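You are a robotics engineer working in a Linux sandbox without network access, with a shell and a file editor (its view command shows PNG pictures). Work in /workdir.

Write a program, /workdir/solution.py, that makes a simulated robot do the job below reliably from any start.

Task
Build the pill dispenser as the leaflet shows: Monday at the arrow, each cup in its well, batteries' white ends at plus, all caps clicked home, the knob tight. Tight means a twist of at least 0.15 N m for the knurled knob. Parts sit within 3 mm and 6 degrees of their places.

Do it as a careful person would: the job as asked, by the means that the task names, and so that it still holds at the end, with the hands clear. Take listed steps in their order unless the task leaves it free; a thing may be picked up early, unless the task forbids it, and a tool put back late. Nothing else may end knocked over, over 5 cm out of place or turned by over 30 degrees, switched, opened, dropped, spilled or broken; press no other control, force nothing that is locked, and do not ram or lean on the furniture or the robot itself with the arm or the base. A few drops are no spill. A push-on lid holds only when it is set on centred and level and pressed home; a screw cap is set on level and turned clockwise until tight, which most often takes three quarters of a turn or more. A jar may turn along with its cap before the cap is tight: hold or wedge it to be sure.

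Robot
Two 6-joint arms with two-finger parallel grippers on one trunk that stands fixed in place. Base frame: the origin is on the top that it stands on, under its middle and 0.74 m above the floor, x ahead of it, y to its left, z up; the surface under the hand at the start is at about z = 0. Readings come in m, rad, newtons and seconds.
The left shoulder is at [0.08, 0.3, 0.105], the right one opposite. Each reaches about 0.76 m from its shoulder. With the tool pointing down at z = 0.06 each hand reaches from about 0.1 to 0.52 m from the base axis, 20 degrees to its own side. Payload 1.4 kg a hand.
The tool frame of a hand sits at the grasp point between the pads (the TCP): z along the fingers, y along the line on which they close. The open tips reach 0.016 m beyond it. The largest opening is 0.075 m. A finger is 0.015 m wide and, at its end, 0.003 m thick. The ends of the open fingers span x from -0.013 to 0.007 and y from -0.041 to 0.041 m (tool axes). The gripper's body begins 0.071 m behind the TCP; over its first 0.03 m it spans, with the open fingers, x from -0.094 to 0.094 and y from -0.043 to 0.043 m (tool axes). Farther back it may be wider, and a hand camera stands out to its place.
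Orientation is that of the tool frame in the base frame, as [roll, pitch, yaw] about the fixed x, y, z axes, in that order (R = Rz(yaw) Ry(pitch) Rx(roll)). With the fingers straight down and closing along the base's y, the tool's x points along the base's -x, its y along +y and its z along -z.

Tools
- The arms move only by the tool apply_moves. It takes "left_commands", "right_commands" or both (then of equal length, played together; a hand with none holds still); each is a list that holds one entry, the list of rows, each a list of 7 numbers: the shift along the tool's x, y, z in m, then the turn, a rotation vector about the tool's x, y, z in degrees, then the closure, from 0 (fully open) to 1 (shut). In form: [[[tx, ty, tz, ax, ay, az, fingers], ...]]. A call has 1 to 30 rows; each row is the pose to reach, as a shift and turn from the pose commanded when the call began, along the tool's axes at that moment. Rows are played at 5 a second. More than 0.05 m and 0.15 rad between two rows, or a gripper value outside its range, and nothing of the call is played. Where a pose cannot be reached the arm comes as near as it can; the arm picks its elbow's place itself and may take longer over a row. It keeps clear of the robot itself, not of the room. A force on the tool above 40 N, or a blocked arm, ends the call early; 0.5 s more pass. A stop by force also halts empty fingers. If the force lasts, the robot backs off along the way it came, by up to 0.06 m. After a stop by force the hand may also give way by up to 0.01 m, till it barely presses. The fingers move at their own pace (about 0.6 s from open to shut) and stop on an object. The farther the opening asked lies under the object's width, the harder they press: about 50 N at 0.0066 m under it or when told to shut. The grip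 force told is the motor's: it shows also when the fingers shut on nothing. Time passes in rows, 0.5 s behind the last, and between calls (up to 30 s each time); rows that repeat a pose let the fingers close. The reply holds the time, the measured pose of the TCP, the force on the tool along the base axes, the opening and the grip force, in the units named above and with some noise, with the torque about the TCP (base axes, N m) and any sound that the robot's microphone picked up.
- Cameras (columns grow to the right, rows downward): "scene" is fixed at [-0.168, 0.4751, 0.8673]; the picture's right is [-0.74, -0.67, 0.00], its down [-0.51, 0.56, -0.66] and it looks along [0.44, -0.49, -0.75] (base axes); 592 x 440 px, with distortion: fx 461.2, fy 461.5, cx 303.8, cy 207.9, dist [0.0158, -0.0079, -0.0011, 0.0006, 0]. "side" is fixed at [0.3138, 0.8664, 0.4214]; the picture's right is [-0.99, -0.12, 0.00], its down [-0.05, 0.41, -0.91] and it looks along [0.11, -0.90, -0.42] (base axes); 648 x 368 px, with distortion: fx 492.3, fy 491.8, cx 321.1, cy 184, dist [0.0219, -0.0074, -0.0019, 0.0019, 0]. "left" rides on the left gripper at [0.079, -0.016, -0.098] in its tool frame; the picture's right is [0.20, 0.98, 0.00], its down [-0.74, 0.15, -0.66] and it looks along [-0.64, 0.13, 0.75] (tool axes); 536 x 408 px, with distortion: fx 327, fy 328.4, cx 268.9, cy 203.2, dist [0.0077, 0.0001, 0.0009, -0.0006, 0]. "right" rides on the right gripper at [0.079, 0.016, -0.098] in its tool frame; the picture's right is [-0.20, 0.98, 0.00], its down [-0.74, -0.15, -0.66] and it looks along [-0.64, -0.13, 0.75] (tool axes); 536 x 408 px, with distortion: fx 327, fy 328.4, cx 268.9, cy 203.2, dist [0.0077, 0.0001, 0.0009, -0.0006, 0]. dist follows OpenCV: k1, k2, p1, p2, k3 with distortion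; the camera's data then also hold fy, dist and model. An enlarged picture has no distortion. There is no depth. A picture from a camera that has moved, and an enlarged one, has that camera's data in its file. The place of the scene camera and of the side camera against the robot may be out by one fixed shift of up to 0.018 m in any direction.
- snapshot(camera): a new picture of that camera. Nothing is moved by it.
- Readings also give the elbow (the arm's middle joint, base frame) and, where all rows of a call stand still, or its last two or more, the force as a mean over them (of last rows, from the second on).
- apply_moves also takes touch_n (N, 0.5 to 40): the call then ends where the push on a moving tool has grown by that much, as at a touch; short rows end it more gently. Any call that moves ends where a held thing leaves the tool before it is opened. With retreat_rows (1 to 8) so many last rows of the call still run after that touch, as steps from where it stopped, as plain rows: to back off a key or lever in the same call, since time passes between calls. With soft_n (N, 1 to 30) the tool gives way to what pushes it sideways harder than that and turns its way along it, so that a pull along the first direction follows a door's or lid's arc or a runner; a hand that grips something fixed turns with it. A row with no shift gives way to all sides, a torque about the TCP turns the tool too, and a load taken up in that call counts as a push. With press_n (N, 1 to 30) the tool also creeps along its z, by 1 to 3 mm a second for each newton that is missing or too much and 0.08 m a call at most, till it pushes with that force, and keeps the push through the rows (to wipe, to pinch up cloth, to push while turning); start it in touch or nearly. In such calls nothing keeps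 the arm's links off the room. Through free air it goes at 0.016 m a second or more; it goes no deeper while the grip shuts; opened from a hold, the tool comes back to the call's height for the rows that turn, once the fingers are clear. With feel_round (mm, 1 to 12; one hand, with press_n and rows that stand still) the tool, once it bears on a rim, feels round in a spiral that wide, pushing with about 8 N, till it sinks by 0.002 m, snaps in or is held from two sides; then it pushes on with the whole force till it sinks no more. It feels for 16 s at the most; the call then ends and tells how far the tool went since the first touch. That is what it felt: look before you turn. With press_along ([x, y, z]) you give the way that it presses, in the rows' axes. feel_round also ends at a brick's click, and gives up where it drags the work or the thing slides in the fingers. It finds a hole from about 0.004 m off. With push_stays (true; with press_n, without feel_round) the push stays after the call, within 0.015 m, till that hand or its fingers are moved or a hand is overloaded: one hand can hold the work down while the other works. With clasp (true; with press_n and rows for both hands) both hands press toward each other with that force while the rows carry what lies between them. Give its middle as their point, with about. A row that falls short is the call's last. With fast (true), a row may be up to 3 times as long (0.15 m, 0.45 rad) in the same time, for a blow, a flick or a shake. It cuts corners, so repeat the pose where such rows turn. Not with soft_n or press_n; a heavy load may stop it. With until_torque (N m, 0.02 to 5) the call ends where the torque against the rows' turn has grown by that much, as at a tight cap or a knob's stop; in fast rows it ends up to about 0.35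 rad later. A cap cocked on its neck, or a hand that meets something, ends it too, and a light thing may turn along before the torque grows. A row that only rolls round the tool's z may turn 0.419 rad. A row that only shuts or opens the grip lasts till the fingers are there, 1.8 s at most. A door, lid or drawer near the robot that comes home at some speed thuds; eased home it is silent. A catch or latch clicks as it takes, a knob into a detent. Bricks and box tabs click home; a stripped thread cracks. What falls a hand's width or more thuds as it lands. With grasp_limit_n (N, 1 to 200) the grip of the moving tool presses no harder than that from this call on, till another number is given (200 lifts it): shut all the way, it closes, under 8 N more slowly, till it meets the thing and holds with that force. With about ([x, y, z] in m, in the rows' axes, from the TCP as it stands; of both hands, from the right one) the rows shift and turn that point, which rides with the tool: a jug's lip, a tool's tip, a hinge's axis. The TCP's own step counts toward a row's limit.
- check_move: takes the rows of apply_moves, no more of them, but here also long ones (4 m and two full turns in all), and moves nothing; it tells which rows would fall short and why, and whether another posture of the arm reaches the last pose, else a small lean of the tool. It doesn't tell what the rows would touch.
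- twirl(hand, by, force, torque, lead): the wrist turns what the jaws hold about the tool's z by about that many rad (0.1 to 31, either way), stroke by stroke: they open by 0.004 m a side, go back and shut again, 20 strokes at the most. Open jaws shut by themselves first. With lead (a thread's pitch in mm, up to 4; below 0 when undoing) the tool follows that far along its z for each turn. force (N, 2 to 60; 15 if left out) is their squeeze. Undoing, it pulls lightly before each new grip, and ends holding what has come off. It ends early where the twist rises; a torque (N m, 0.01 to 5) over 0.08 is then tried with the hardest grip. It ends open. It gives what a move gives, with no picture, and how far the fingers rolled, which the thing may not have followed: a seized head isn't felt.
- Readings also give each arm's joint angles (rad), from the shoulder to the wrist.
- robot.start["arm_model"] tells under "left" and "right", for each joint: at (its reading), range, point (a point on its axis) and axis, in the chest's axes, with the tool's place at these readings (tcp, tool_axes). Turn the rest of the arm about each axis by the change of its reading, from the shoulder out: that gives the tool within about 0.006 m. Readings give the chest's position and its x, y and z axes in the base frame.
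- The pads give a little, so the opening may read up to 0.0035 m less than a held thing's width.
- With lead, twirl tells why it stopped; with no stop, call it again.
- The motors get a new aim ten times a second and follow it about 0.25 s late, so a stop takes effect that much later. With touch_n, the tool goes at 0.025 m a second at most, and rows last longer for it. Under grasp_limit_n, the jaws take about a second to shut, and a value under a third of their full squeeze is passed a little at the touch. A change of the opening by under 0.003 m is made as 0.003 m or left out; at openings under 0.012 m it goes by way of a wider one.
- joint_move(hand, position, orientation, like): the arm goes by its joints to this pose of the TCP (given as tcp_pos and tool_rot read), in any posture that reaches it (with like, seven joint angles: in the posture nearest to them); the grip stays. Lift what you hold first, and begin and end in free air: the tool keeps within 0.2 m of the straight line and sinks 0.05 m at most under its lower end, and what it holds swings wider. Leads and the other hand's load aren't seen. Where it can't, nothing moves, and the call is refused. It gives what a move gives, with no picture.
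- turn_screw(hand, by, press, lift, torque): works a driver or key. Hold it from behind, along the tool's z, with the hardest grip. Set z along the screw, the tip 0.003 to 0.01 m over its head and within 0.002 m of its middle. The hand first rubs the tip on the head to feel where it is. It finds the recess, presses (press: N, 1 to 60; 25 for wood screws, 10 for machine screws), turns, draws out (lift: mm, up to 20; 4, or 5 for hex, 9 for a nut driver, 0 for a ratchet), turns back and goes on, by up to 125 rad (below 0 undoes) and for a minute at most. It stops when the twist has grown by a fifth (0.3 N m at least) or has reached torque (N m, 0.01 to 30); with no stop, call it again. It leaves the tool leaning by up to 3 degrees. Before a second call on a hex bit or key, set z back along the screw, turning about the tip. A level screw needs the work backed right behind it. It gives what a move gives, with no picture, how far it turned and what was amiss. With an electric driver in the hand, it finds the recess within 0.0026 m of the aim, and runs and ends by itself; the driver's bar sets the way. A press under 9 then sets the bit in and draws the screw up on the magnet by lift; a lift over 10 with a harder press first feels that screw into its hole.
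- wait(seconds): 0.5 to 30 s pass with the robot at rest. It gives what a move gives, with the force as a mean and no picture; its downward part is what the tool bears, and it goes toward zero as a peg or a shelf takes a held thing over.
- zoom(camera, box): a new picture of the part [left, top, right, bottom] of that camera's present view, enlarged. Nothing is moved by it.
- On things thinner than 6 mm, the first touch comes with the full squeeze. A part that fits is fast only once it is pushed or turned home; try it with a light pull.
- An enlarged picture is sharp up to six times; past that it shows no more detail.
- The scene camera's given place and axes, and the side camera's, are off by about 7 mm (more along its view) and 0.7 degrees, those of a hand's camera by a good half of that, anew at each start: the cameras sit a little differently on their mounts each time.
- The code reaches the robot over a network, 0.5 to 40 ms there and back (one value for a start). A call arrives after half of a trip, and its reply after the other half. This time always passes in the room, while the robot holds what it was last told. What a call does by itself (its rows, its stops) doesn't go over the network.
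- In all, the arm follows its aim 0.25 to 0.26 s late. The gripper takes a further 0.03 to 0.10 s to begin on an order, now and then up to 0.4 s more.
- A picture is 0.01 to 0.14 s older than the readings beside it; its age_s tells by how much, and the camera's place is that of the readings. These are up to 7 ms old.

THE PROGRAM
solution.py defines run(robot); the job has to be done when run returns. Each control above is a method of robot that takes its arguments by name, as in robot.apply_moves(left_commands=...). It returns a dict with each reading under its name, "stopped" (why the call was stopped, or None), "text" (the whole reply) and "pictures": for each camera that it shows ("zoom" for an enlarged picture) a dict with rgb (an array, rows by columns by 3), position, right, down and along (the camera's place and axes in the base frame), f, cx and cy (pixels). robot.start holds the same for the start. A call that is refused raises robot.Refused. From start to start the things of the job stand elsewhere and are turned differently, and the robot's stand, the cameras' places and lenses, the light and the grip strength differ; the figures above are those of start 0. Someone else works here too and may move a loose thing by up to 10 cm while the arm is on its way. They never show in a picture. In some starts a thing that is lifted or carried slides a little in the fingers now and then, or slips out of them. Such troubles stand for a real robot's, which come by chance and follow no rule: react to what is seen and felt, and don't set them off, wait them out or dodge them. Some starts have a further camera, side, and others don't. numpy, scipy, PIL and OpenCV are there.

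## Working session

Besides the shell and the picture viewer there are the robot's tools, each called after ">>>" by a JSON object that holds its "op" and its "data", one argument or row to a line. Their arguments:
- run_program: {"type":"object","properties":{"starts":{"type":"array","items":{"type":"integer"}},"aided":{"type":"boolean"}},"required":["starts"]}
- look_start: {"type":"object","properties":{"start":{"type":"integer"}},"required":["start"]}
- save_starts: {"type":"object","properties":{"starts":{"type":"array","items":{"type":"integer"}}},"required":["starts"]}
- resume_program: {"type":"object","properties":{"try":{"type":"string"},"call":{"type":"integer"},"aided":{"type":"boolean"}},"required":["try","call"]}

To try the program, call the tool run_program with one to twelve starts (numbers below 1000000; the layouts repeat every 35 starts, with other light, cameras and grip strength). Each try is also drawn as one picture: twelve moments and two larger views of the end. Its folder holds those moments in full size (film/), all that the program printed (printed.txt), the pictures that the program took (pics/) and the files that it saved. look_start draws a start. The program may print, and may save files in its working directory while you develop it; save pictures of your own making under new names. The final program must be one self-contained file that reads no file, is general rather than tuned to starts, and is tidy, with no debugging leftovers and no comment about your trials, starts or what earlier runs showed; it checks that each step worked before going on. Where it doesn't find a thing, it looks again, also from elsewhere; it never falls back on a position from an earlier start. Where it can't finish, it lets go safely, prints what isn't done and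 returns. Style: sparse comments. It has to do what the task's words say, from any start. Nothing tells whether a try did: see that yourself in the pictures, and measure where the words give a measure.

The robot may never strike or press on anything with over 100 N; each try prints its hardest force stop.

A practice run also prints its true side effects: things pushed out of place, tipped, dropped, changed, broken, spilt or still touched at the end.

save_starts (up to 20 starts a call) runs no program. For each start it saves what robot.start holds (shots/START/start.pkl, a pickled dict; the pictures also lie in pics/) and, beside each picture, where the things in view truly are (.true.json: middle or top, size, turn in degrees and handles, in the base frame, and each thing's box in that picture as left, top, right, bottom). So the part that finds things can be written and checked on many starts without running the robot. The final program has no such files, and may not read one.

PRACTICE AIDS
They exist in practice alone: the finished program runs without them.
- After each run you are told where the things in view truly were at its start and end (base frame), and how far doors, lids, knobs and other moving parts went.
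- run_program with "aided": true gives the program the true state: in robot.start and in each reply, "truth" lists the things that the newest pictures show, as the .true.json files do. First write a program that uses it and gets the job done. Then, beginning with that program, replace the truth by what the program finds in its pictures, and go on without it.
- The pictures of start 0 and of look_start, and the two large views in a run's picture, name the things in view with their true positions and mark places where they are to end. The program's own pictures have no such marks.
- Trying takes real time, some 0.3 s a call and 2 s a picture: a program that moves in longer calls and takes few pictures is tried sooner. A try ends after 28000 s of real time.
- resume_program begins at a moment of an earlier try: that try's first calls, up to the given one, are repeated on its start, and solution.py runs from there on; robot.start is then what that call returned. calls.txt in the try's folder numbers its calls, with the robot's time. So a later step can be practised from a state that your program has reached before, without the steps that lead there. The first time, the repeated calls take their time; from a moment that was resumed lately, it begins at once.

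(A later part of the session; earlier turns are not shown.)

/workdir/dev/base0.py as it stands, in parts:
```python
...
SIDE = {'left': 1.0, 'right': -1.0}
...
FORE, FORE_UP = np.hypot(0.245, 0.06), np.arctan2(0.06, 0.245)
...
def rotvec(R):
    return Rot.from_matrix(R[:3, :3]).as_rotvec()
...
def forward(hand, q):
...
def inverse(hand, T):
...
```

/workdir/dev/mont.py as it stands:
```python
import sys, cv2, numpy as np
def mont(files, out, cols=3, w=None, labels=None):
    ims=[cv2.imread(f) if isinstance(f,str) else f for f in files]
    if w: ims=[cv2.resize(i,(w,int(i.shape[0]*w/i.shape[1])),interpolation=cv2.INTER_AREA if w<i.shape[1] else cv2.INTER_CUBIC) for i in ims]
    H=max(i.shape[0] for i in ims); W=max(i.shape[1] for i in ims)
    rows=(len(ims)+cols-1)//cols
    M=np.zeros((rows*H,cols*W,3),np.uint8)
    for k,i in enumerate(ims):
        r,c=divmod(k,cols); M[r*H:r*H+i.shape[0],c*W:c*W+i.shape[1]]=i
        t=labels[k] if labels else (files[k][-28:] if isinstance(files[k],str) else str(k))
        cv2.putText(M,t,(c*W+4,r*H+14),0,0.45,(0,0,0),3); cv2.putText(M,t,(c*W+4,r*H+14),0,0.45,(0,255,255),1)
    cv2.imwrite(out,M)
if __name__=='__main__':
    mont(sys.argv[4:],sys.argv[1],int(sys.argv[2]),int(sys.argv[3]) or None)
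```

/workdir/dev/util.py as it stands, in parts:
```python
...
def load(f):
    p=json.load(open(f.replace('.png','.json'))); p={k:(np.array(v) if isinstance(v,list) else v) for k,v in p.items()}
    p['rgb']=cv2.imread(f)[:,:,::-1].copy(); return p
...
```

```bash
cd /workdir; cat src/30_parts.py src/40_vision.py
```

```text
# ---------------------------------------------------------------- the parts (mm)

WOOD, WHITE, GREY, DARK, BLACK = (170, 115, 62), (235, 232, 222), (78, 78, 80), (50, 46, 44), (0, 0, 0)
RED = (220, 45, 38)
DECK = 28


def base_model():
    top = lambda height: (DECK, DECK + height)
    solids = [disc(92, (0, DECK), WHITE, fillet=3, edges='s'),
              box((-172, 0), (-77.8, 77.8), (0, DECK), WHITE, fillet=3, edges='s'),
              box((-161, -111), (9.6, 62.4), top(2.1), DARK, edges='sf'),
              box((-165.4, -148.6), (-64.9, -15.1), top(0.2), (180, 188, 140)),
              Solid(top(0.2), RED, [(-106.5, -9), (-117.9, 1.7), (-117.9, -19.7)]),
              box((-125.7, -117.9), (-12.7, -5.3), top(0.2), RED),
              disc(10.3, top(6.1), GREY, at=(-122, -50), edges='sf'),
              disc(2.7, top(12.9), WHITE, at=(-122, -50), fillet=2, edges='s'),
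              disc(19.9, top(1.4), (120, 118, 115), edges='sf'),
              block((0, 0), (13.8, 13.8), top(19.2), GREY, edges='sf'),
              disc(4, (DECK, 85), (205, 195, 175), edges=''),
              disc(4, (85, 99.5), GREY, fillet=1, edges='s')]
    solids += [block((-136, y), (50, 2.5), top(14.5), GREY, edges='sf') for y in (8.4, 63.6)]
    solids += [block((-95.1, y), (11.7, 5.7), top(7.1), GREY, edges='sf') for y in (-13.8, 13.8)]
    solids += [block((x, y), (2.8, 5.5), top(9.1), (110, 105, 102), edges='s')
               for x in (-159.6, -141.4, -130.6, -112.4) for y in (17, 55)]
    return solids


def finger_model(gap):
    """The faces of the fingers that the hand's camera sees, in the tool frame."""
    solids, inner = [], gap / MM / 2
    back = ry(-2.6 * DEG) @ np.array([[0, 0, 1], [1, 0, 0], [0, 1, 0]])
    for s in (1, -1):
        solids.append(Solid(sorted((-s * inner, -s * (inner + 1))), BLACK, [(5.1, 16), (-5, 16), (-35.4, -25), (7.3, -25)],
                            R=rx(np.pi / 2), edges='sf'))
        for (z0, t0), (z1, t1) in (((0, 3.2), (-27.7, 7.2)), ((-27.7, 7.2), (-56, 17.7))):
            outline = [(s * inner, z0), (s * inner, z1), (s * (inner + t1), z1), (s * (inner + t0), z0)][::s]
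            solids.append(Solid((-1, 0), BLACK, outline, at=(5.1, 0, 16), R=back, edges='sf'))
    return solids


BASE = base_model()
# ---------------------------------------------------------------- fitting models to pictures

TONES = np.array([[0.2, 0.2, 0.2], [0.71, -0.71, 0.0], [0.41, 0.41, -0.82]])


def tones(rgb):
    """Log colour, with brightness played down so that shadows matter little."""
    return (np.log(np.asarray(rgb, np.float32) + 22) @ TONES.T).astype(np.float32)


class View:
    """An undistorted picture with its camera's pose; `hidden` marks what the fingers cover."""

    def __init__(self, picture, T=None):
        self.rgb = picture['rgb']
        self.f, self.centre = picture['f'], np.array([picture['cx'], picture['cy']])
        self.T = frame(np.c_[picture['right'], picture['down'], picture['along']], picture['position']) if T is None else T
        self.size = np.array(self.rgb.shape[1::-1])
        self.tones = cv2.GaussianBlur(tones(self.rgb), (0, 0), 0.7)
        self.hidden = np.zeros(self.rgb.shape[:2], np.uint8)

    @property
    def eye(self):
        return self.T[:3, 3]

    def depth(self, points):
        return (points - self.eye) @ self.T[:3, 2]

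    def pixel(self, points):
        c = (points - self.eye) @ self.T[:3, :3]
        return self.f * c[..., :2] / np.maximum(c[..., 2:], 1e-3) + self.centre

    def rays(self, pixels):
        xy = (pixels - self.centre) / self.f
        return np.concatenate([xy, np.ones_like(xy[..., :1])], -1) @ self.T[:3, :3].T

    def ground(self, pixels, z=0.0):
        rays = self.rays(pixels)
        return self.eye + rays * ((z - self.eye[2]) / np.minimum(rays[..., 2], -1e-3))[..., None]

    def shows(self, pixels, border=3):
        inside = ((pixels >= border) & (pixels <= self.size - 1 - border)).all(-1)
        at = np.clip(pixels, 0, self.size - 1).astype(int)
        return inside & (self.hidden[at[..., 1], at[..., 0]] == 0)

    def sample(self, image, pixels):
        pixels = np.asarray(pixels, np.float32)
        return cv2.remap(image, pixels[..., 0], pixels[..., 1], cv2.INTER_LINEAR, borderMode=cv2.BORDER_REPLICATE)


def cast(scene, eye, rays):
    """Depth, number of the solid and shaded colour that each ray meets first."""
    depth, which = np.full(len(rays), np.inf), np.full(len(rays), -1)
    colour = np.tile(np.array(WOOD, float), (len(rays), 1))
    heading = unit(rays)
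    for k, (solid, T) in enumerate(scene):
        middle = T[:3, 3] + T[:3, 2] * solid.z.mean() - eye
        bound = solid.reach ** 2 + np.ptp(solid.z) ** 2 / 4
        near = np.flatnonzero(middle @ middle - (heading @ middle) ** 2 < bound)
        if len(near):
            t, end = solid.hit((eye - T[:3, 3]) @ T[:3, :3], rays[near] @ T[:3, :3])
            first = t < depth[near]
            near, upright = near[first], abs(T[2, 2]) > 0.7
            depth[near], which[near] = t[first], k
            colour[near] = solid.colour * np.where(end[first] == upright, 1.0, 0.62)[:, None]
    return depth, which, colour


class Edges:
    """The visible edge points of a model at a pose, each with the colour step expected across it."""

    def __init__(self, view, solids, T, around=(), spacing=6.0, border=3):
        scene = placed(solids, T)
        pieces, owner = [np.zeros((3, 0, 3))], []
        for k, (solid, S) in enumerate(scene):
            distance = view.depth(S[:3, 3] + S[:3, 2] * solid.z.mean())
            if solid.edges and distance > 0.03:
                rims = solid.rims(apply(inv(S), view.eye), spacing * distance / view.f) @ S[:3, :3].T
                rims[:2] += S[:3, 3]
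                pieces.append(rims)
                owner += [k] * rims.shape[1]
        sharp, points, along = np.concatenate(pieces, 1)
        pixels = view.pixel(points)
        index = np.flatnonzero(view.shows(pixels, border) & (view.depth(points) > 0.03))
        sharp, owner, pixels = sharp[index], np.array(owner, int)[index], pixels[index]
        normals = unit(view.pixel(points[index] + along[index] * 1e-4) - pixels)[:, ::-1] * [1, -1]
        distance = view.depth(sharp)
        aside = normals * (0.2 * MM * view.f / distance)[:, None]
        rays = view.rays(np.r_[view.pixel(sharp) + aside, view.pixel(sharp) - aside])
        depth, which, colour = (np.stack(np.split(a, 2)) for a in cast(scene + list(around), view.eye, rays))
        step = tones(colour[0]) - tones(colour[1])
        keep = (which == owner).any(0) & (depth.min(0) > distance - 1.5 * MM) & (norm(step) > 0.12)
        self.index, self.owner, self.pixels, self.normals = index[keep], owner[keep], pixels[keep], normals[keep]
        self.local = apply(inv(T), points[self.index])
        self.contrast, self.tint = norm(step[keep]), unit(step[keep])
        self.view = view

    def __len__(self):
        return len(self.index)

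    def measure(self, reach):
        """Offsets (px) and strengths (0 to 1) of the likeliest edges along each normal."""
        view, steps = self.view, np.arange(-reach - 2, reach + 3)
        line = self.pixels[:, None] + steps[None, :, None] * self.normals[:, None]
        along = self.normals[:, None, ::-1] * [1.5, -1.5]
        profile = sum(view.sample(view.tones, line + k * along) for k in (-1, 0, 1)) / 3
        change = profile[:, 2:] - profile[:, :-2]
        rise = (change * self.tint[:, None]).sum(2)
        agree = np.clip(rise / (norm(change) + 1e-6), 0, 1)[:, 1:-1]
        before, here, after = rise[:, :-2], rise[:, 1:-1], rise[:, 2:]
        peak = (here > before) & (here >= after) & view.shows(line[:, 2:-2], 1)
        strength = np.clip(here / (0.25 * self.contrast[:, None] + 0.02), 0, 1) ** 2 * agree ** 2 * peak
        offset = steps[2:-2] + np.clip(0.5 * (before - after) / np.minimum(before - 2 * here + after, -1e-6), -1, 1)
        best = np.argsort(-strength, 1)[:, :4]
        self.offsets, self.strengths = np.take_along_axis(offset, best, 1), np.take_along_axis(strength, best, 1)

    def misses(self, T, blur):
        """At pose T: how far the picture's edges lie off (px), how much each counts, and the slopes by a step of T."""
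        view, points = self.view, apply(T, self.local)
        moved = ((view.pixel(points) - self.pixels) * self.normals).sum(1)
        off = self.offsets - moved[:, None]
        weight = self.strengths * np.exp(-0.5 * (off / blur) ** 2)
        total = weight.sum(1)
        c = (points - view.eye) @ view.T[:3, :3]
        slope = np.c_[self.normals, -(self.normals * c[:, :2]).sum(1) / c[:, 2]] * view.f / c[:, 2:] @ view.T[:3, :3].T
        return ((weight * off).sum(1) / (total + 1e-9), np.minimum(total, 1),
                np.c_[slope, np.cross(points - T[:3, 3], slope)])


class Fit:
    """A model's pose as fitted to one or more views; `spread` is the prior's (m and rad, in the outer axes)."""

    def __init__(self, views, solids, guess, spread, around=(), reach=8, start=None):
        prior = np.diag(np.asarray(spread, float) ** -2) if np.ndim(spread) == 1 else spread
        T = guess if start is None else start
        self.T, self.score, self.count, self.info, self.edges = T, 0.0, 0, prior, []
        for blurs in ((reach * 0.7, reach * 0.5, reach * 0.35, reach * 0.25), (2.0, 1.6, 1.2, 1.0, 0.9, 0.9)):
            edges = [e for e in (Edges(view, solids, T, around) for view in views) if len(e)]
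            if sum(map(len, edges)) < 6:
                return
            for e in edges:
                e.measure(int(np.ceil(blurs[0] * 1.5)) + 1)
            for blur in blurs:
                for _ in range(2):
                    miss, weight, slope = map(np.concatenate, zip(*(e.misses(T, max(blur, 1.0)) for e in edges)))
                    scaled = slope.T * weight / (4 + blur ** 2)
                    info = scaled @ slope + prior
                    T = nudged(T, np.linalg.solve(info, scaled @ miss + prior @ between(T, guess)))
        self.T, self.info, self.edges = T, info, edges
        self.weight = np.concatenate([e.misses(T, 1.5)[1] for e in edges])
        self.owner = np.concatenate([e.owner for e in edges])
        self.score, self.count = self.weight.mean(), len(self.weight)

    @property
    def spread(self):
        return np.sqrt(np.diag(np.linalg.inv(self.info)))


def slide(view, solids, poses, reach, around=(), keep=1):
    """Slides each pose across the picture by up to `reach` (m); returns the best as (score, pose)."""
    middle = poses[0][:3, 3] + poses[0][:3, 2] * solids[0].z[1]
    scale = view.f / max(view.depth(middle), 0.05)
    shrink = int(np.clip(max(scale * 1.2 * MM, scale * reach / 36), 1, 8) + 0.5)
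    n = int(np.ceil(scale * reach / shrink))
    height, width = view.size[::-1] // shrink
    small = cv2.resize(view.tones[:height * shrink, :width * shrink], (width, height), interpolation=cv2.INTER_AREA)
    small = cv2.GaussianBlur(small, (0, 0), 0.8)
    rise = np.concatenate([cv2.Sobel(small, -1, 1, 0, scale=0.25), cv2.Sobel(small, -1, 0, 1, scale=0.25)], 2)
    rise[view.hidden[:height * shrink:shrink, :width * shrink:shrink] > 0] = 0
    rise = np.pad(rise, ((n + 1, n + 1), (n + 1, n + 1), (0, 0)))
    busy = 1 / (np.sqrt((rise ** 2).sum(2)) + 1e-4)
    far = np.hypot(*np.mgrid[-n:n + 1, -n:n + 1]) / (n + 1)
    results = []
    for T in poses:
        edges = Edges(view, solids, T, around, spacing=max(4.0, 2.5 * shrink))
        if len(edges) < 6:
            continue
        chosen = np.unique(np.linspace(0, len(edges) - 1, 160).astype(int))
        votes = np.zeros((2 * n + 1, 2 * n + 1), np.float32)
        filters = (edges.normals[:, :, None] * edges.tint[:, None]).reshape(-1, 6).astype(np.float32)
        for k in chosen:
            u, v = np.round((edges.pixels[k] + 0.5) / shrink + 0.5).astype(int)
            window = np.s_[v:v + 2 * n + 1, u:u + 2 * n + 1]
            along = np.maximum(rise[window] @ filters[k], 0)
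            votes += np.minimum(along / (0.3 * edges.contrast[k]), 1) * (along * busy[window]) ** 2
        votes *= (1 - 0.15 * far ** 2) / len(chosen)
        v, u = np.unravel_index(votes.argmax(), votes.shape)
        centre = apply(T, edges.local).mean(0)
        target = view.ground(view.pixel(centre) + (np.array([u, v]) - n) * shrink, centre[2])
        results.append((float(votes.max()), shift(*(target - centre)) @ T))
    return sorted(results, key=lambda r: -r[0])[:keep]
```

```bash
cd /workdir; cat dev/base0.py dev/lib.py dev/e3.py
```

```text
import pickle, time
import cv2
import numpy as np
from scipy.spatial.transform import Rotation as Rot
np.set_printoptions(precision=4,suppress=True,linewidth=200)

SIDE = {'left': 1.0, 'right': -1.0}
FLIP = np.diag([-1.0, 1.0, -1.0])
WRIST = np.array([0.044, 0.0, 0.1663])
LOW = np.array([-2.583, -1.535, 0.035, -1.535, 0.035, -2.059])
HIGH = np.array([3.019, 2.059, 3.054, 1.535, 3.106, 2.059])
FORE, FORE_UP = np.hypot(0.245, 0.06), np.arctan2(0.06, 0.245)

def rx(a):
    c, s = np.cos(a), np.sin(a)
    return np.array([[1, 0, 0], [0, c, -s], [0, s, c]])
def ry(a):
    c, s = np.cos(a), np.sin(a)
    return np.array([[c, 0, s], [0, 1, 0], [-s, 0, c]])
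def rz(a):
    c, s = np.cos(a), np.sin(a)
    return np.array([[c, -s, 0], [s, c, 0], [0, 0, 1]])
def frame(R=np.eye(3), p=(0, 0, 0)):
    T = np.eye(4); T[:3, :3], T[:3, 3] = R, p
    return T
def inv(T):
    return frame(T[:3, :3].T, -T[:3, :3].T @ T[:3, 3])
def rotvec(R):
    return Rot.from_matrix(R[:3, :3]).as_rotvec()
def turn(v):
    return Rot.from_rotvec(v).as_matrix()
def tool(p, yaw=0.0, tilt=0.0):
    return frame(rz(yaw) @ ry(-tilt) @ FLIP, p)

def forward(hand, q):
    s = SIDE[hand]
    th, ph = q[1] + q[2] - np.pi / 2, q[1] + q[2] + q[3] - np.pi
    A = rz(-s * q[0])
    R = A @ ry(ph) @ rx(s * (q[4] - np.pi / 2)) @ rz(s * q[5]) @ FLIP
    r = 0.02 + 0.264 * np.sin(q[1]) + FORE * np.cos(th - FORE_UP) - 0.074 * np.sin(ph)
    z = 0.105 + 0.264 * np.cos(q[1]) - FORE * np.sin(th - FORE_UP) - 0.074 * np.cos(ph)
    return frame(R, np.array([0.06, 0.3 * s, 0]) + A @ [r, 0, z] + R @ WRIST)

def inverse(hand, T):
    s = SIDE[hand]
    w = T[:3, 3] - T[:3, :3] @ WRIST - [0.06, 0.3 * s, 0.105]
    a = np.arctan2(w[1], w[0])
    M = rz(-a) @ T[:3, :3] @ FLIP
    ph, b, c = np.arctan2(M[0, 2], M[2, 2]), -np.arcsin(np.clip(M[1, 2], -1, 1)), np.arctan2(M[1, 0], M[1, 1])
    r, z = np.hypot(w[0], w[1]) - 0.02 + 0.074 * np.sin(ph), w[2] + 0.074 * np.cos(ph)
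    d = np.hypot(r, z)
    k = (d * d - 0.264 ** 2 - FORE ** 2) / (2 * 0.264 * FORE)
    if abs(k) > 1:
        return None
    bend = np.arccos(k)
    q2 = np.arctan2(r, z) - np.arctan2(FORE * np.sin(bend), 0.264 + FORE * np.cos(bend))
    q3 = bend + FORE_UP
    return np.array([-s * a, q2, q3, ph + np.pi - q2 - q3, np.pi / 2 + s * b, s * c])

def margin(hand,T):
    q=inverse(hand,T)
    return -1 if q is None else min((q-LOW).min(),(HIGH-q).min(),q[2]-0.45)

class Arm:
    def __init__(s,robot,h):
        s.robot,s.h=robot,h; s.take(robot.start); s.cmd=s.T.copy(); s.g=1-s.gap/0.075 if s.gap<0.074 else 0
        p=robot.start['pictures'].get(h) or robot.snapshot(camera=h)['pictures'][h]
        s.cam=inv(s.T)@frame(np.c_[p['right'],p['down'],p['along']],p['position']); s.p=p
    def take(s,r):
        h=s.h; s.r=r
        s.T=frame(Rot.from_euler('xyz',r[h+'_tool_rot']).as_matrix(),r[h+'_tcp_pos']); s.q=np.delete(r[h+'_joint angles'],2); s.gap=r[h+'_finger_gap']; s.F=np.array(r[h+'_force'])
    def play(s,Ts,g=None,**kw):
        if g is not None: s.g=g
        for i in range(0,len(Ts),30):
            rows=[]
            for T in Ts[i:i+30]:
                D=inv(s.cmd)@T; rows.append([*map(float,D[:3,3]),*map(float,np.degrees(rotvec(D))),float(s.g)])
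            r=s.robot.apply_moves(**{s.h+'_commands':[rows]},**kw); s.take(r); s.cmd=T.copy()
            extra=[l for l in r['text'].split('\n') if not l.startswith(('t:','left_','right_','chest')) and 'joints allow' not in l]
            if extra: print('   #',r['t'],extra)
            if r['stopped'] or 'out of reach' in r['text']: s.cmd=s.T.copy(); break
        return r
    def line(s,T,g=None,step=0.03,hold=0,**kw):
        D=inv(s.cmd)@T; v=rotvec(D); n=int(max(np.linalg.norm(D[:3,3])/step,np.linalg.norm(v)/0.12))+1
        return s.play([s.cmd@frame(turn(v*k/n),D[:3,3]*k/n) for k in range(1,n+1)]+[T]*hold,g,**kw)
    def joint(s,T,g=None,**kw):
        q0,q1=inverse(s.h,s.cmd),inverse(s.h,T); n=1
        assert margin(s.h,T)>0,('unreachable',T,q1)
        while True:
            Ts=[forward(s.h,q0+(q1-q0)*k/n) for k in range(n+1)]
            if all(np.linalg.norm((inv(a)@b)[:3,3])<0.045 and np.linalg.norm(rotvec(inv(a)@b))<0.14 for a,b in zip(Ts,Ts[1:])): break
            n+=1
        return s.play(Ts[1:],g,**kw)
    def az(s,P): return np.arctan2(P[1]-0.3*SIDE[s.h],P[0]-0.06)
    def view(s,P,dist,dyaw=0,tilt=0,px=(268,110)):
        T=tool((0,0,0),s.az(P)+np.radians(dyaw),np.radians(tilt)); C=T@s.cam
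        d=np.array([(px[0]-s.p['cx'])/s.p['f'],(px[1]-s.p['cy'])/s.p['f'],1]); d/=np.linalg.norm(d)
        T[:3,3]=np.array(P)-C[:3,:3]@d*dist-C[:3,3]
        return T
    def via(s,T,z=0.15):
        for X in (s.cmd,T):
            U=X.copy(); U[2,3]=max(z,U[2,3])
            k=0
            while margin(s.h,U)<0.02 and k<12:
                U[:3,:3]=turn(np.radians(-5)*np.array([-np.sin(s.az(U[:3,3])),np.cos(s.az(U[:3,3])),0]))@U[:3,:3]; k+=1
            s.joint(U)
        s.line(T)
def zoom_at(robot,name,p,P,size):
    c=np.array([p['right'],p['down'],p['along']])@(np.array(P)-p['position']); u=p['f']*c[0]/c[2]+p['cx']; v=p['f']*c[1]/c[2]+p['cy']
    H,W=p['rgb'].shape[:2]; w=min(max(p['f']*size/c[2],W/6),W); h=w*H/W
    l=np.clip(u-w/2,0,W-w); t=np.clip(v-h/2,0,H-h)
    return robot.zoom(camera=name,box=[int(l),int(t),int(l+w),int(t+h)])['pictures']['zoom']
def hand_pic(a):
    C=a.T@a.cam; p=dict(a.p); p.update(position=C[:3,3],right=C[:3,0],down=C[:3,1],along=C[:3,2]); return p
import sys,os; sys.path.insert(0,'/workdir/dev')
import pickle,glob,json,time
for f in sorted(glob.glob('/workdir/src/*.py')): exec(compile(open(f).read(),f,'exec'))
np.set_printoptions(precision=3,suppress=True,linewidth=200)
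from mont import mont
from util import load,rect
def draw(view,fits,scale=1):
    im=cv2.resize(view.rgb[:,:,::-1],None,fx=scale,fy=scale,interpolation=cv2.INTER_CUBIC).copy()
    cs,_=cv2.findContours(cv2.resize(view.hidden,None,fx=scale,fy=scale,interpolation=cv2.INTER_NEAREST),cv2.RETR_LIST,cv2.CHAIN_APPROX_SIMPLE); cv2.drawContours(im,cs,-1,(255,128,0),1)
    for f in fits:
        for e in f.edges:
            if e.view is not view: continue
            w=e.misses(f.T,1.5)[1]
            for p,k in zip(view.pixel(apply(f.T,e.local)),w):
                cv2.circle(im,tuple(np.round(((p+0.5)*scale-0.5)*16).astype(int)),16,(0,255,0) if k>0.4 else (255,0,255),-1,cv2.LINE_AA,4)
    return im
FING=np.array([(x,y,z) for xs,ys,z in (((-9,5),(-0.5,4),17),((-30,11),(-0.5,12),-20),((-75,17),(-0.5,33),-62)) for x in xs for y in ys])*MM
def cover_fingers(view,hand,gap,pad=2.5*MM):
    for s in (-1,1):
        pts=(FING+[0,gap/2,0])*[1,s,1]
        for a,b in ((0,8),(4,12)):
            cv2.fillConvexPoly(view.hidden,cv2.convexHull(np.round(view.pixel(apply(hand,pts[a:b]))).astype(np.int32)),1)
    body=[(x*MM,y*MM,z*MM) for x in(-95,8) for y in(-70,70) for z in(-58,-75)]
    cv2.fillConvexPoly(view.hidden,cv2.convexHull(np.round(view.pixel(apply(hand,body))).astype(np.int32)),1)
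    k=int(pad*view.f/0.13)*2+1
    view.hidden=cv2.dilate(view.hidden,np.ones((k,k),np.uint8))
def dimfit(model,P,shots,free,prior=3.0,iters=4,spread=[.02]*3+[.06]*3,reach=6,verbose=True):
    """shots: dicts with views,guess,T"""
    P=dict(P); P0=dict(P)
    for it in range(iters):
        S=model(P); H=np.eye(len(free))/prior**2*1e-6*1e6; g=np.array([(P0[k]-P[k]) for k in free])/prior**2; sc=[]
        Sd=[model({**P,k:P[k]+1e-4}) for k in free]
        for sh in shots:
            sp=sh.get('spread',spread); ar=sh.get('around',())
            f=Fit(sh['views'],S,sh['guess'],sp,reach=reach,start=sh['T'],around=ar); sh['T']=f.T; sh['fit']=f; sc.append(f.score)
            if f.score<0.3: continue
            A=[];M=[];W=[]
            for e in f.edges:
                v=e.view; e.measure(5); miss,w,sl=e.misses(f.T,3.0 if it<iters-2 else 1.5)
                pts=apply(f.T,e.local); D=np.zeros((len(e),len(free)))
                for k in np.unique(e.owner):
                    so=S[k]; ST=f.T@so.T; dist=v.depth(ST[:3,3]+ST[:3,2]*so.z.mean()); spc=6*dist/v.f
                    r0=apply(ST,so.rims(apply(inv(ST),v.eye),spc)[1]); m=np.flatnonzero(e.owner==k)
                    near=np.argmin(((pts[m,None]-r0[None])**2).sum(2),1)
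                    for j,Sj in enumerate(Sd):
                        s2=Sj[k]
                        if np.array_equal(s2.T,so.T) and np.array_equal(s2.z,so.z) and s2.radius==so.radius and s2.bore==so.bore and s2.fillet==so.fillet and np.array_equal(s2.outline,so.outline): continue
                        ST2=f.T@s2.T; r1=apply(ST2,s2.rims(apply(inv(ST2),v.eye),spc)[1])
                        if len(r1)==len(r0): D[m,j]=((r1-r0)[near]*sl[m,:3]).sum(1)/1e-4
                A.append(np.c_[sl,D]);M.append(miss);W.append(w)
            A,M,W=map(np.concatenate,(A,M,W)); N=(A.T*W/5)@A; b=(A.T*W/5)@M
            pr=np.diag(np.asarray(sp,float)**-2); N[:6,:6]+=pr; b[:6]+=pr@between(f.T,sh['guess'])
            K=N[6:,:6]@np.linalg.inv(N[:6,:6]); H+=N[6:,6:]-K@N[:6,6:]; g+=b[6:]-K@b[:6]
        d=np.linalg.solve(H,g)
        for k,x in zip(free,d): P[k]+=x*(1.5 if it<iters-2 else 1)
        if verbose: print(it,'score %.3f min %.2f'%(np.mean(sc),np.min(sc)),'maxstep %.2f'%np.abs(d).max(),flush=True)
    sd=np.sqrt(np.diag(np.linalg.inv(H)))
    print(', '.join('%s=%.2f'%(k,P[k])+('(%.1f)'%s if s>0.15 else '') for k,s in zip(free,sd)))
    return P
def run(robot):
    L,R=Arm(robot,'left'),Arm(robot,'right')
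    tr=robot.start['truth']
    b=tr[0]['centre']
    log=[]; t0=time.time()
    rng=np.random.default_rng(2)
    things=[t for t in tr if t['name'] not in('dispenser base',) and t['name'].split()[0] not in ('monday','tuesday','friday','sunday','wednesday')]
    if not any('knob' in t['name'] for t in tr): 
        pass
    todo=WANT
    for t in things:
        if not any(w in t['name'] for w in todo): continue
        P=np.array(t['centre']); a,o=(L,R) if P[1]>0 else (R,L)
        if abs(P[1])<0.2: o.via(tool([0.3,0.33*SIDE[o.h],0.13],0,0.1)) if abs(o.T[1,3])<0.29 else 0
        big=t['size'][0]>0.1; n=0; tries=0
        while n<(8 if big else 5) and tries<3000:
            tries+=1
            T=a.view(P,rng.uniform(0.2,0.32) if big else rng.uniform(0.15,0.2),rng.uniform(-110,110),rng.uniform(-35,35),px=(268,100))
            T=T@frame(rx(rng.uniform(-0.3,0.3)))
            if margin(a.h,T)<0.05 or T[2,3]<(0.1 if big else 0.065) or T[0,3]>0.47 or T[0,3]<0.12: continue
            if T[2,3]<0.14 and np.linalg.norm(T[:2,3]-b[:2])<0.17: continue
            w=T[:3,3]-T[:3,:3]@[0.044,0,0.1]
            if w[0]>0.43 or abs(w[1])<0.1 and w[0]<0.2 or w[1]<b[1]-0.4: continue
            a.via(T,0.14); n+=1
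            pics=[robot.zoom(camera=a.h,box=[0,0,536,408])['pictures']['zoom']] if big else []
            pics.append(zoom_at(robot,a.h,hand_pic(a),P+[0,0,0.015*big],0.13 if big else 0.11))
            log.append(dict(h=a.h,T=a.T,q=a.q,cmd=a.cmd,F=a.F,pics=pics,thing=t))
        print(t['name'],n)
    L.via(tool([0.15,0.5,0.13],0.9,0.1)); R.via(tool([0.25,-0.3,0.13],0,0.1))
    fixed=[]
    for cam in ('scene','side'):
        for t in things:
            if any(w in t['name'] for w in todo): fixed.append((t,zoom_at(robot,cam,robot.start['pictures'][cam],t['centre'],t['size'][0]*1.6)))
    grip=[]
    for yaw in (0,-1.57,1.57):
        L.via(tool([0.33,0.3,0.13],yaw,0.0))
        for g in (0,0.7):
            L.play([L.cmd]*3,g)
            grip.append((L.T,L.gap,[zoom_at(robot,cam,robot.start['pictures'][cam],L.T[:3,3]+[0,0,0.05],0.36) for cam in ('side','scene')]))
    pickle.dump(dict(log=log,fixed=fixed,grip=grip),open('log.pkl','wb'))
WANT=['wheel','cover','battery','lens','lid','knob','thursday','saturday']
```

```bash
cd /workdir; cat dev/t.py; cat > dev/t1.py <<'E'
import pickle,numpy as np
exec(open('/workdir/dev/base0.py').read())
D=pickle.load(open('/workdir/dev/armerr.pkl','rb'))
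print(type(D), D.keys() if isinstance(D,dict) else len(D))
k=list(D.keys())[0] if isinstance(D,dict) else 0
print(D[k][0])
E
python3 dev/t1.py; cat dev/e2.py
```

```text
exec(open('dev/lib.py').read())
out={}
for run in (24,2,5,12):
  D=pickle.load(open(f'runs/006_start{run}/log.pkl','rb')); B=D['B']; Ms=[]
  for gap,T,p in D['fing'][:3]:
    v=View(p); v.T=inv(T)@v.T; S=finger_model(gap)
    f=Fit([v],S,np.eye(4),[.003]*3+[.005]*3,reach=24); f=Fit([v],S,np.eye(4),[.003]*3+[.005]*3,reach=8,start=f.T)
    print(run,gap,f.score,between(np.eye(4),f.T)*np.r_[[1000]*3,[57.3]*3]); Ms.append(f.T)
  M=Ms[0]; rows=[]
  for l in D['log']:
    vs=[View(p) for p in l['pics']]
    for v in vs: v.T=l['T']@inv(M)@inv(l['T'])@v.T; cover_fingers(v,l['T'],0.075,1*MM)
    s,T=slide(vs[0],BASE,[B],0.04)[0]
    f=Fit(vs[:1],BASE,B,[.02]*3+[.06]*3,reach=12,start=T); f=Fit(vs,BASE,B,[.02]*3+[.06]*3,reach=5,start=f.T)
    g=Fit(vs[:1],BASE,B,[.02]*3+[.06]*3,reach=5,start=f.T)
    Tt=B@inv(f.T)@l['T']; T2=B@inv(g.T)@l['T']
    rows.append(dict(h=l['h'],q=l['q'],T=l['T'],cmd=l['cmd'],true=Tt,score=f.score,d=between(Tt,T2),F=l['F']))
  out[run]=rows
  e=np.array([between(r['T'],r['true']) for r in rows])*np.r_[[1000]*3,[57.3]*3]
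  print('err mean',e.mean(0),'std',e.std(0),'score',min(r['score'] for r in rows),'1x vs both',np.array([r['d'] for r in rows]).std(0)*np.r_[[1000]*3,[57.3]*3])
pickle.dump(out,open('dev/armerr.pkl','wb'))
<class 'dict'> dict_keys([24, 2, 5, 12])
{'h': 'right', 'q': array([ 0.154, -0.283,  1.972,  1.227,  1.482, -1.108]), 'T': array([[-0.276 , -0.9388,  0.2063,  0.293 ],
       [-0.9447,  0.3045,  0.1217, -0.2888],
       [-0.1771, -0.1613, -0.9709,  0.1478],
       [ 0.    ,  0.    ,  0.    ,  1.    ]]), 'cmd': array([[-0.2742, -0.9384,  0.2104,  0.2913],
       [-0.9437,  0.3046,  0.1286, -0.2877],
       [-0.1848, -0.1633, -0.9691,  0.1479],
       [ 0.    ,  0.    ,  0.    ,  1.    ]]), 'true': array([[-0.2994, -0.9307,  0.2101,  0.2913],
       [-0.9358,  0.3294,  0.1256, -0.2899],
       [-0.1862, -0.159 , -0.9696,  0.1494],
       [ 0.    ,  0.    ,  0.    ,  1.    ]]), 'score': np.float64(0.8609984782483491), 'd': array([-0.0001,  0.0004, -0.0002, -0.0006, -0.0012,  0.0002]), 'F': array([ 1.3, -0.7,  1.6])}
def run(robot):
    L,R=Arm(robot,'left'),Arm(robot,'right')
    tr={t['name']:t for t in robot.start['truth']}
    b=tr['dispenser base']; yaw=np.radians(b['yaw']+90); c=np.array(b['centre']); c[2]=0
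    B=frame(rz(yaw),c+rz(yaw)@[0.04,0,0])
    a,o=(L,R) if c[1]>0 else (R,L)
    log=[]; t0=time.time()
    rng=np.random.default_rng(1)
    n=0
    while n<36:
        P=(B@[rng.uniform(-0.15,0.0),rng.uniform(-0.04,0.04),0.03,1])[:3]
        T=a.view(P,rng.uniform(0.17,0.33),rng.uniform(-100,100),rng.uniform(-20,30),px=(268,150))
        T=T@frame(rx(rng.uniform(-0.2,0.2)))
        if margin(a.h,T)<0.05 or T[2,3]<0.075 or T[0,3]>0.42 or T[0,3]<0.2: continue
        if T[2,3]<0.14 and np.linalg.norm(T[:2,3]-B[:2,3])<0.09: continue
        w=T[:3,3]-T[:3,:3]@[0.044,0,0.1]
        if w[0]>0.42: continue
        if n and abs(inverse(a.h,T)[5]-a.q[5])>1.2: continue
        if min(T[2,3],a.T[2,3])<0.14: a.via(T,0.14)
        else: a.joint(T)
        n+=1
        p=robot.zoom(camera=a.h,box=[0,0,536,408])['pictures']['zoom']
        p2=robot.zoom(camera=a.h,box=[134,40,402,244])['pictures']['zoom']
        log.append(dict(h=a.h,T=a.T,q=a.q,cmd=a.cmd,F=a.F,pics=[p,p2]))
    a.via(tool([0.3,0.3*SIDE[a.h],0.13],0,0.1))
    fixed=[]
    for cam in ('scene','side'):
        if cam in robot.start['pictures']:
            for P,s in (((B@[-0.04,0,0.03,1])[:3],0.36),((B@[-0.125,0,0.03,1])[:3],0.18),((B@[0,0,0.05,1])[:3],0.2)):
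                fixed.append(zoom_at(robot,cam,robot.start['pictures'][cam],P,s))
    fing=[]
    for g in (0,0.3,0.6,0.8,1.0):
        a.play([a.cmd]*3,g); fing.append((a.gap,a.T,robot.zoom(camera=a.h,box=[0,0,536,408])['pictures']['zoom']))
    pickle.dump(dict(B=B,log=log,fixed=fixed,fing=fing,truth=tr),open('log.pkl','wb'))
    print('real',time.time()-t0)
```

```bash
cd /workdir; cat > dev/t1.py <<'E'
import pickle,numpy as np
exec(open('/workdir/dev/base0.py').read())
D=pickle.load(open('/workdir/dev/armerr.pkl','rb'))
def betw(A,B): return np.r_[B[:3,3]-A[:3,3],rotvec(B[:3,:3]@A[:3,:3].T)]
def jac(h,q):
    T=forward(h,q); return np.array([betw(T,forward(h,q+1e-6*np.eye(6)[i]))/1e-6 for i in range(6)]).T
def heights(h,q):
    th, ph = q[1] + q[2] - np.pi / 2, q[1] + q[2] + q[3] - np.pi
    z1=0.264*np.cos(q[1]); z2=z1-FORE*np.sin(th-FORE_UP); z3=z2-0.074*np.cos(ph)
    T=forward(h,q); zh=(T@[-0.03,0,-0.11,1])[2]-0.105
    return 0.8*z1/2+0.9*z1+0.5*(z1+z2)/2+0.4*z2+0.4*z3+0.9*zh
def grav(h,q): return np.array([(heights(h,q+1e-6*np.eye(6)[i])-heights(h,q))/1e-6 for i in range(6)])*9.81
W=np.r_[[1000]*3,[57.3*2.5]*3]
for run,rows in D.items():
    h=rows[0]['h']
    e=np.array([betw(r['T'],r['true']) for r in rows])
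    Q=np.array([r['q'] for r in rows]); J=[jac(h,q) for q in Q]; G=np.array([grav(h,q) for q in Q])
    dq=np.array([np.linalg.solve(j,x) for j,x in zip(J,e)])
    print(run,h,'dq mean deg',np.degrees(dq.mean(0)),'std',np.degrees(dq.std(0)))
    qc=np.array([inverse(h,r['cmd']) for r in rows]); lag=np.sign(qc-Q)
    def test(name,feats,priors):
        A=np.array([np.concatenate([f(i) for f in feats],1) for i in range(len(rows))]); P=np.concatenate(priors)
        Aw=(A*W[None,:,None]).reshape(-1,A.shape[2]); y=(e*W).ravel()
        x=np.linalg.solve(Aw.T@Aw/0.5**2+np.diag(P**-2.),Aw.T@y/0.5**2); r=(y-Aw@x).reshape(-1,6)/W*np.r_[[1000]*3,[57.3]*3]
        print('  ',name,'res',r.std(0).round(2),'x',(x*57.3).round(2))
    off=lambda i:J[i]
    def cam(i):
        R=rows[i]['T'][:3,:3]; M=np.zeros((6,6)); M[:3,:3]=R; M[3:,3:]=R; return M
    def bas(i):
        p=rows[i]['T'][:3,3]-[0.06,0.3*SIDE[h],0]; M=np.eye(6); M[:3,3:]=-np.cross(np.eye(3),p)*-1; M[:3,3:]=np.array([np.cross(a,p) for a in np.eye(3)]).T; return M
    comp=lambda i:J[i][:,1:5]*G[i][1:5]
    back=lambda i:J[i]*lag[i]
    gs=lambda i:J[i][:,3:5]*np.tanh(G[i][3:5]/0.05)
    gain=lambda i:J[i]*(Q[i]-Q.mean(0))
    o=np.full(6,0.04); c=np.r_[[0.001]*3,[0.005]*3]
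    test('off',[off],[o]); test('off+cam',[off,cam],[o,c]); test('off+cam+comp',[off,cam,comp],[o,c,np.full(4,0.02)])
    test('+back',[off,cam,comp,back],[o,c,np.full(4,0.02),o]); test('+gs',[off,cam,comp,gs],[o,c,np.full(4,0.02),o[:2]]); test('+gain',[off,cam,comp,gain],[o,c,np.full(4,0.02),o]);test('+base',[off,cam,comp,bas],[o,c,np.full(4,0.02),c*2])
E
python3 dev/t1.py
```

```text
24 right dq mean deg [-0.2011 -0.565   0.1527 -0.0639 -0.1422  1.2347] std [0.2019 0.282  0.2642 0.3386 0.1503 0.2787]
   off res [0.64 0.83 0.51 0.14 0.26 0.15] x [-0.15 -0.54  0.18 -0.14 -0.1   1.34]
   off+cam res [0.38 0.54 0.53 0.11 0.17 0.13] x [-0.04 -0.49  0.81 -0.83  0.09  1.42 -0.01  0.02 -0.17 -0.23 -0.21  0.  ]
   off+cam+comp res [0.34 0.49 0.28 0.08 0.13 0.13] x [-0.04 -0.76  0.87 -0.47  0.13  1.43  0.01  0.02 -0.08 -0.26 -0.19 -0.   -0.06  0.09 -0.62 -1.32]
   +back res [0.33 0.44 0.28 0.08 0.12 0.09] x [-0.03 -0.77  1.02 -0.53  0.13  1.43  0.01  0.02 -0.09 -0.25 -0.19 -0.   -0.07  0.11 -0.62 -1.33 -0.07 -0.02  0.   -0.01 -0.04  0.01]
   +gs res [0.34 0.49 0.28 0.08 0.13 0.13] x [-0.04 -0.76  0.87 -0.47  0.13  1.43  0.01  0.02 -0.08 -0.26 -0.19 -0.   -0.06  0.09 -0.63 -1.23  0.   -0.01]
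   +gain res [0.33 0.49 0.28 0.08 0.12 0.13] x [-0.05 -1.34  1.37 -0.49  0.13  1.43  0.    0.02 -0.08 -0.26 -0.19 -0.   -0.22  0.19 -0.68 -1.27  0.02 -1.35 -0.02 -0.02  0.    0.03]
   +base res [0.31 0.47 0.23 0.07 0.12 0.13] x [ 0.01 -0.38 -0.02 -0.47  0.05  1.51  0.    0.02 -0.01 -0.28 -0.18  0.   -0.05 -0.04 -0.63 -1.28 -0.03 -0.07  0.04 -0.05 -0.15  0.01]
2 left dq mean deg [ 2.8429 -1.5398  0.8212 -2.2377  2.4473  1.5503] std [0.5423 0.5447 0.5345 0.6137 0.4678 0.5087]
   off res [1.57 1.81 1.42 0.4  0.42 0.15] x [ 2.64 -1.41  0.74 -2.22  2.28  1.38]
   off+cam res [1.12 1.44 1.55 0.34 0.22 0.13] x [ 2.15 -1.44  1.62 -3.18  1.92  0.9   0.02 -0.11 -0.22 -0.46  0.02  0.1 ]
   off+cam+comp res [1.02 1.49 0.59 0.33 0.22 0.13] x [ 2.2  -2.27  4.42 -2.94  1.91  0.93  0.03 -0.09 -0.11 -0.48  0.17  0.08 -0.13  0.64 -1.5  -0.71]
   +back res [1.02 1.48 0.56 0.33 0.22 0.13] x [ 2.2  -2.3   4.21 -2.99  1.9   0.93  0.03 -0.09 -0.13 -0.49  0.17  0.08 -0.14  0.58 -1.48 -0.66 -0.01 -0.02 -0.04  0.02  0.01 -0.  ]
   +gs res [1.02 1.49 0.59 0.33 0.21 0.13] x [ 2.2  -2.27  4.36 -2.91  1.91  0.93  0.04 -0.09 -0.1  -0.49  0.17  0.08 -0.13  0.63 -1.41  0.96 -0.03 -0.16]
   +gain res [1.15 1.15 0.55 0.29 0.26 0.18] x [ 2.19 -3.63  4.97 -2.76  1.91  0.95 -0.04 -0.1  -0.09 -0.44 -0.05  0.09 -0.39  0.74 -1.64  1.81  0.74 -2.48 -0.31 -0.15 -1.13  0.14]
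   +base res [0.41 0.49 0.28 0.12 0.08 0.13] x [ 0.42 -0.71  0.43 -2.9   1.98 -0.79  0.   -0.03 -0.04 -0.07  0.2   0.04 -0.04  0.07 -0.65 -1.01 -0.63 -0.25  0.05  0.12 -0.06 -0.02]
5 right dq mean deg [ 0.2835  0.7324 -0.3923  0.4918  0.3022 -1.9623] std [0.4309 0.268  0.2693 0.27   0.266  0.3618]
   off res [0.9  1.   0.8  0.16 0.31 0.13] x [ 0.23  0.67 -0.34  0.51  0.26 -2.07]
   off+cam res [0.98 0.82 0.7  0.12 0.18 0.12] x [ 0.05  0.38 -0.16  0.44  0.07 -2.18 -0.04 -0.02  0.02 -0.    0.42 -0.01]
   off+cam+comp res [0.61 0.81 0.42 0.11 0.18 0.12] x [ 0.02  0.51 -2.54  0.75  0.08 -2.2  -0.03 -0.01  0.1  -0.04  0.39 -0.03  0.03 -0.42 -0.37  0.35]
   +back res [0.59 0.77 0.41 0.11 0.18 0.11] x [ 0.04  0.49 -2.5   0.73  0.09 -2.2  -0.03 -0.01  0.1  -0.03  0.4  -0.02  0.03 -0.41 -0.38  0.12 -0.04 -0.02  0.01 -0.02  0.05  0.02]
   +gs res [0.6  0.81 0.42 0.11 0.18 0.12] x [ 0.02  0.52 -2.55  0.76  0.08 -2.2  -0.03 -0.01  0.1  -0.03  0.4  -0.03  0.03 -0.42 -0.27  1.   -0.03 -0.07]
   +gain res [0.49 0.57 0.4  0.11 0.17 0.16] x [ 0.02  1.24 -2.85  0.42  0.04 -2.19 -0.01  0.    0.02  0.02  0.44 -0.04  0.24 -0.53 -0.41 -0.22 -0.68  1.8   0.11  0.55  0.02 -0.09]
   +base res [0.31 0.47 0.23 0.09 0.11 0.12] x [-0.2  -0.29  0.13  0.57 -0.02 -2.37  0.    0.01 -0.03 -0.1   0.42 -0.05 -0.04 -0.08 -0.61 -1.06  0.27  0.14 -0.03 -0.02 -0.34  0.01]
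12 left dq mean deg [ 1.764  -3.2082  1.8311 -3.5203 -3.165   1.6695] std [1.0512 1.0055 1.1848 1.1744 0.6954 0.9344]
   off res [3.43 3.14 3.19 0.49 0.73 0.26] x [ 1.53 -2.91  1.63 -3.49 -3.34  1.41]
   off+cam res [3.11 2.48 3.27 0.44 0.52 0.24] x [ 0.88 -2.65  2.79 -4.97 -3.87  0.79  0.08 -0.11 -0.38 -0.65 -0.13  0.08]
   off+cam+comp res [3.17 2.54 1.13 0.53 0.52 0.23] x [ 0.92 -4.18 10.73 -5.14 -3.87  0.81  0.09 -0.09 -0.34 -0.65  0.12  0.07 -0.25  1.61 -2.13 -0.84]
   +back res [3.03 2.53 1.16 0.53 0.57 0.24] x [ 0.91 -4.2  10.69 -5.03 -3.92  0.79  0.08 -0.09 -0.33 -0.67  0.05  0.07 -0.25  1.62 -2.26 -0.3   0.03 -0.01  0.1   0.11 -0.12 -0.02]
   +gs res [3.14 2.55 1.12 0.53 0.53 0.23] x [ 0.92 -4.19 10.73 -5.09 -3.88  0.81  0.09 -0.09 -0.33 -0.66  0.11  0.07 -0.25  1.62 -2.74 -0.32  0.15 -0.06]
   +gain res [3.04 1.45 1.03 0.45 0.57 0.43] x [  0.96 -10.5   13.81  -4.21  -3.9    0.89  -0.09  -0.11  -0.15  -0.6   -0.22   0.1   -1.52   2.3   -2.2    2.82   2.85 -10.57   0.11  -1.21  -1.38   0.56]
   +base res [2.69 0.48 0.5  0.2  0.42 0.23] x [-1.2   0.42  0.26 -6.17 -3.89 -1.29 -0.02 -0.05 -0.04 -0.24  0.28  0.07 -0.02 -0.1  -0.35 -1.18 -1.16  0.04  0.47 -0.1  -0.48  0.07]
```

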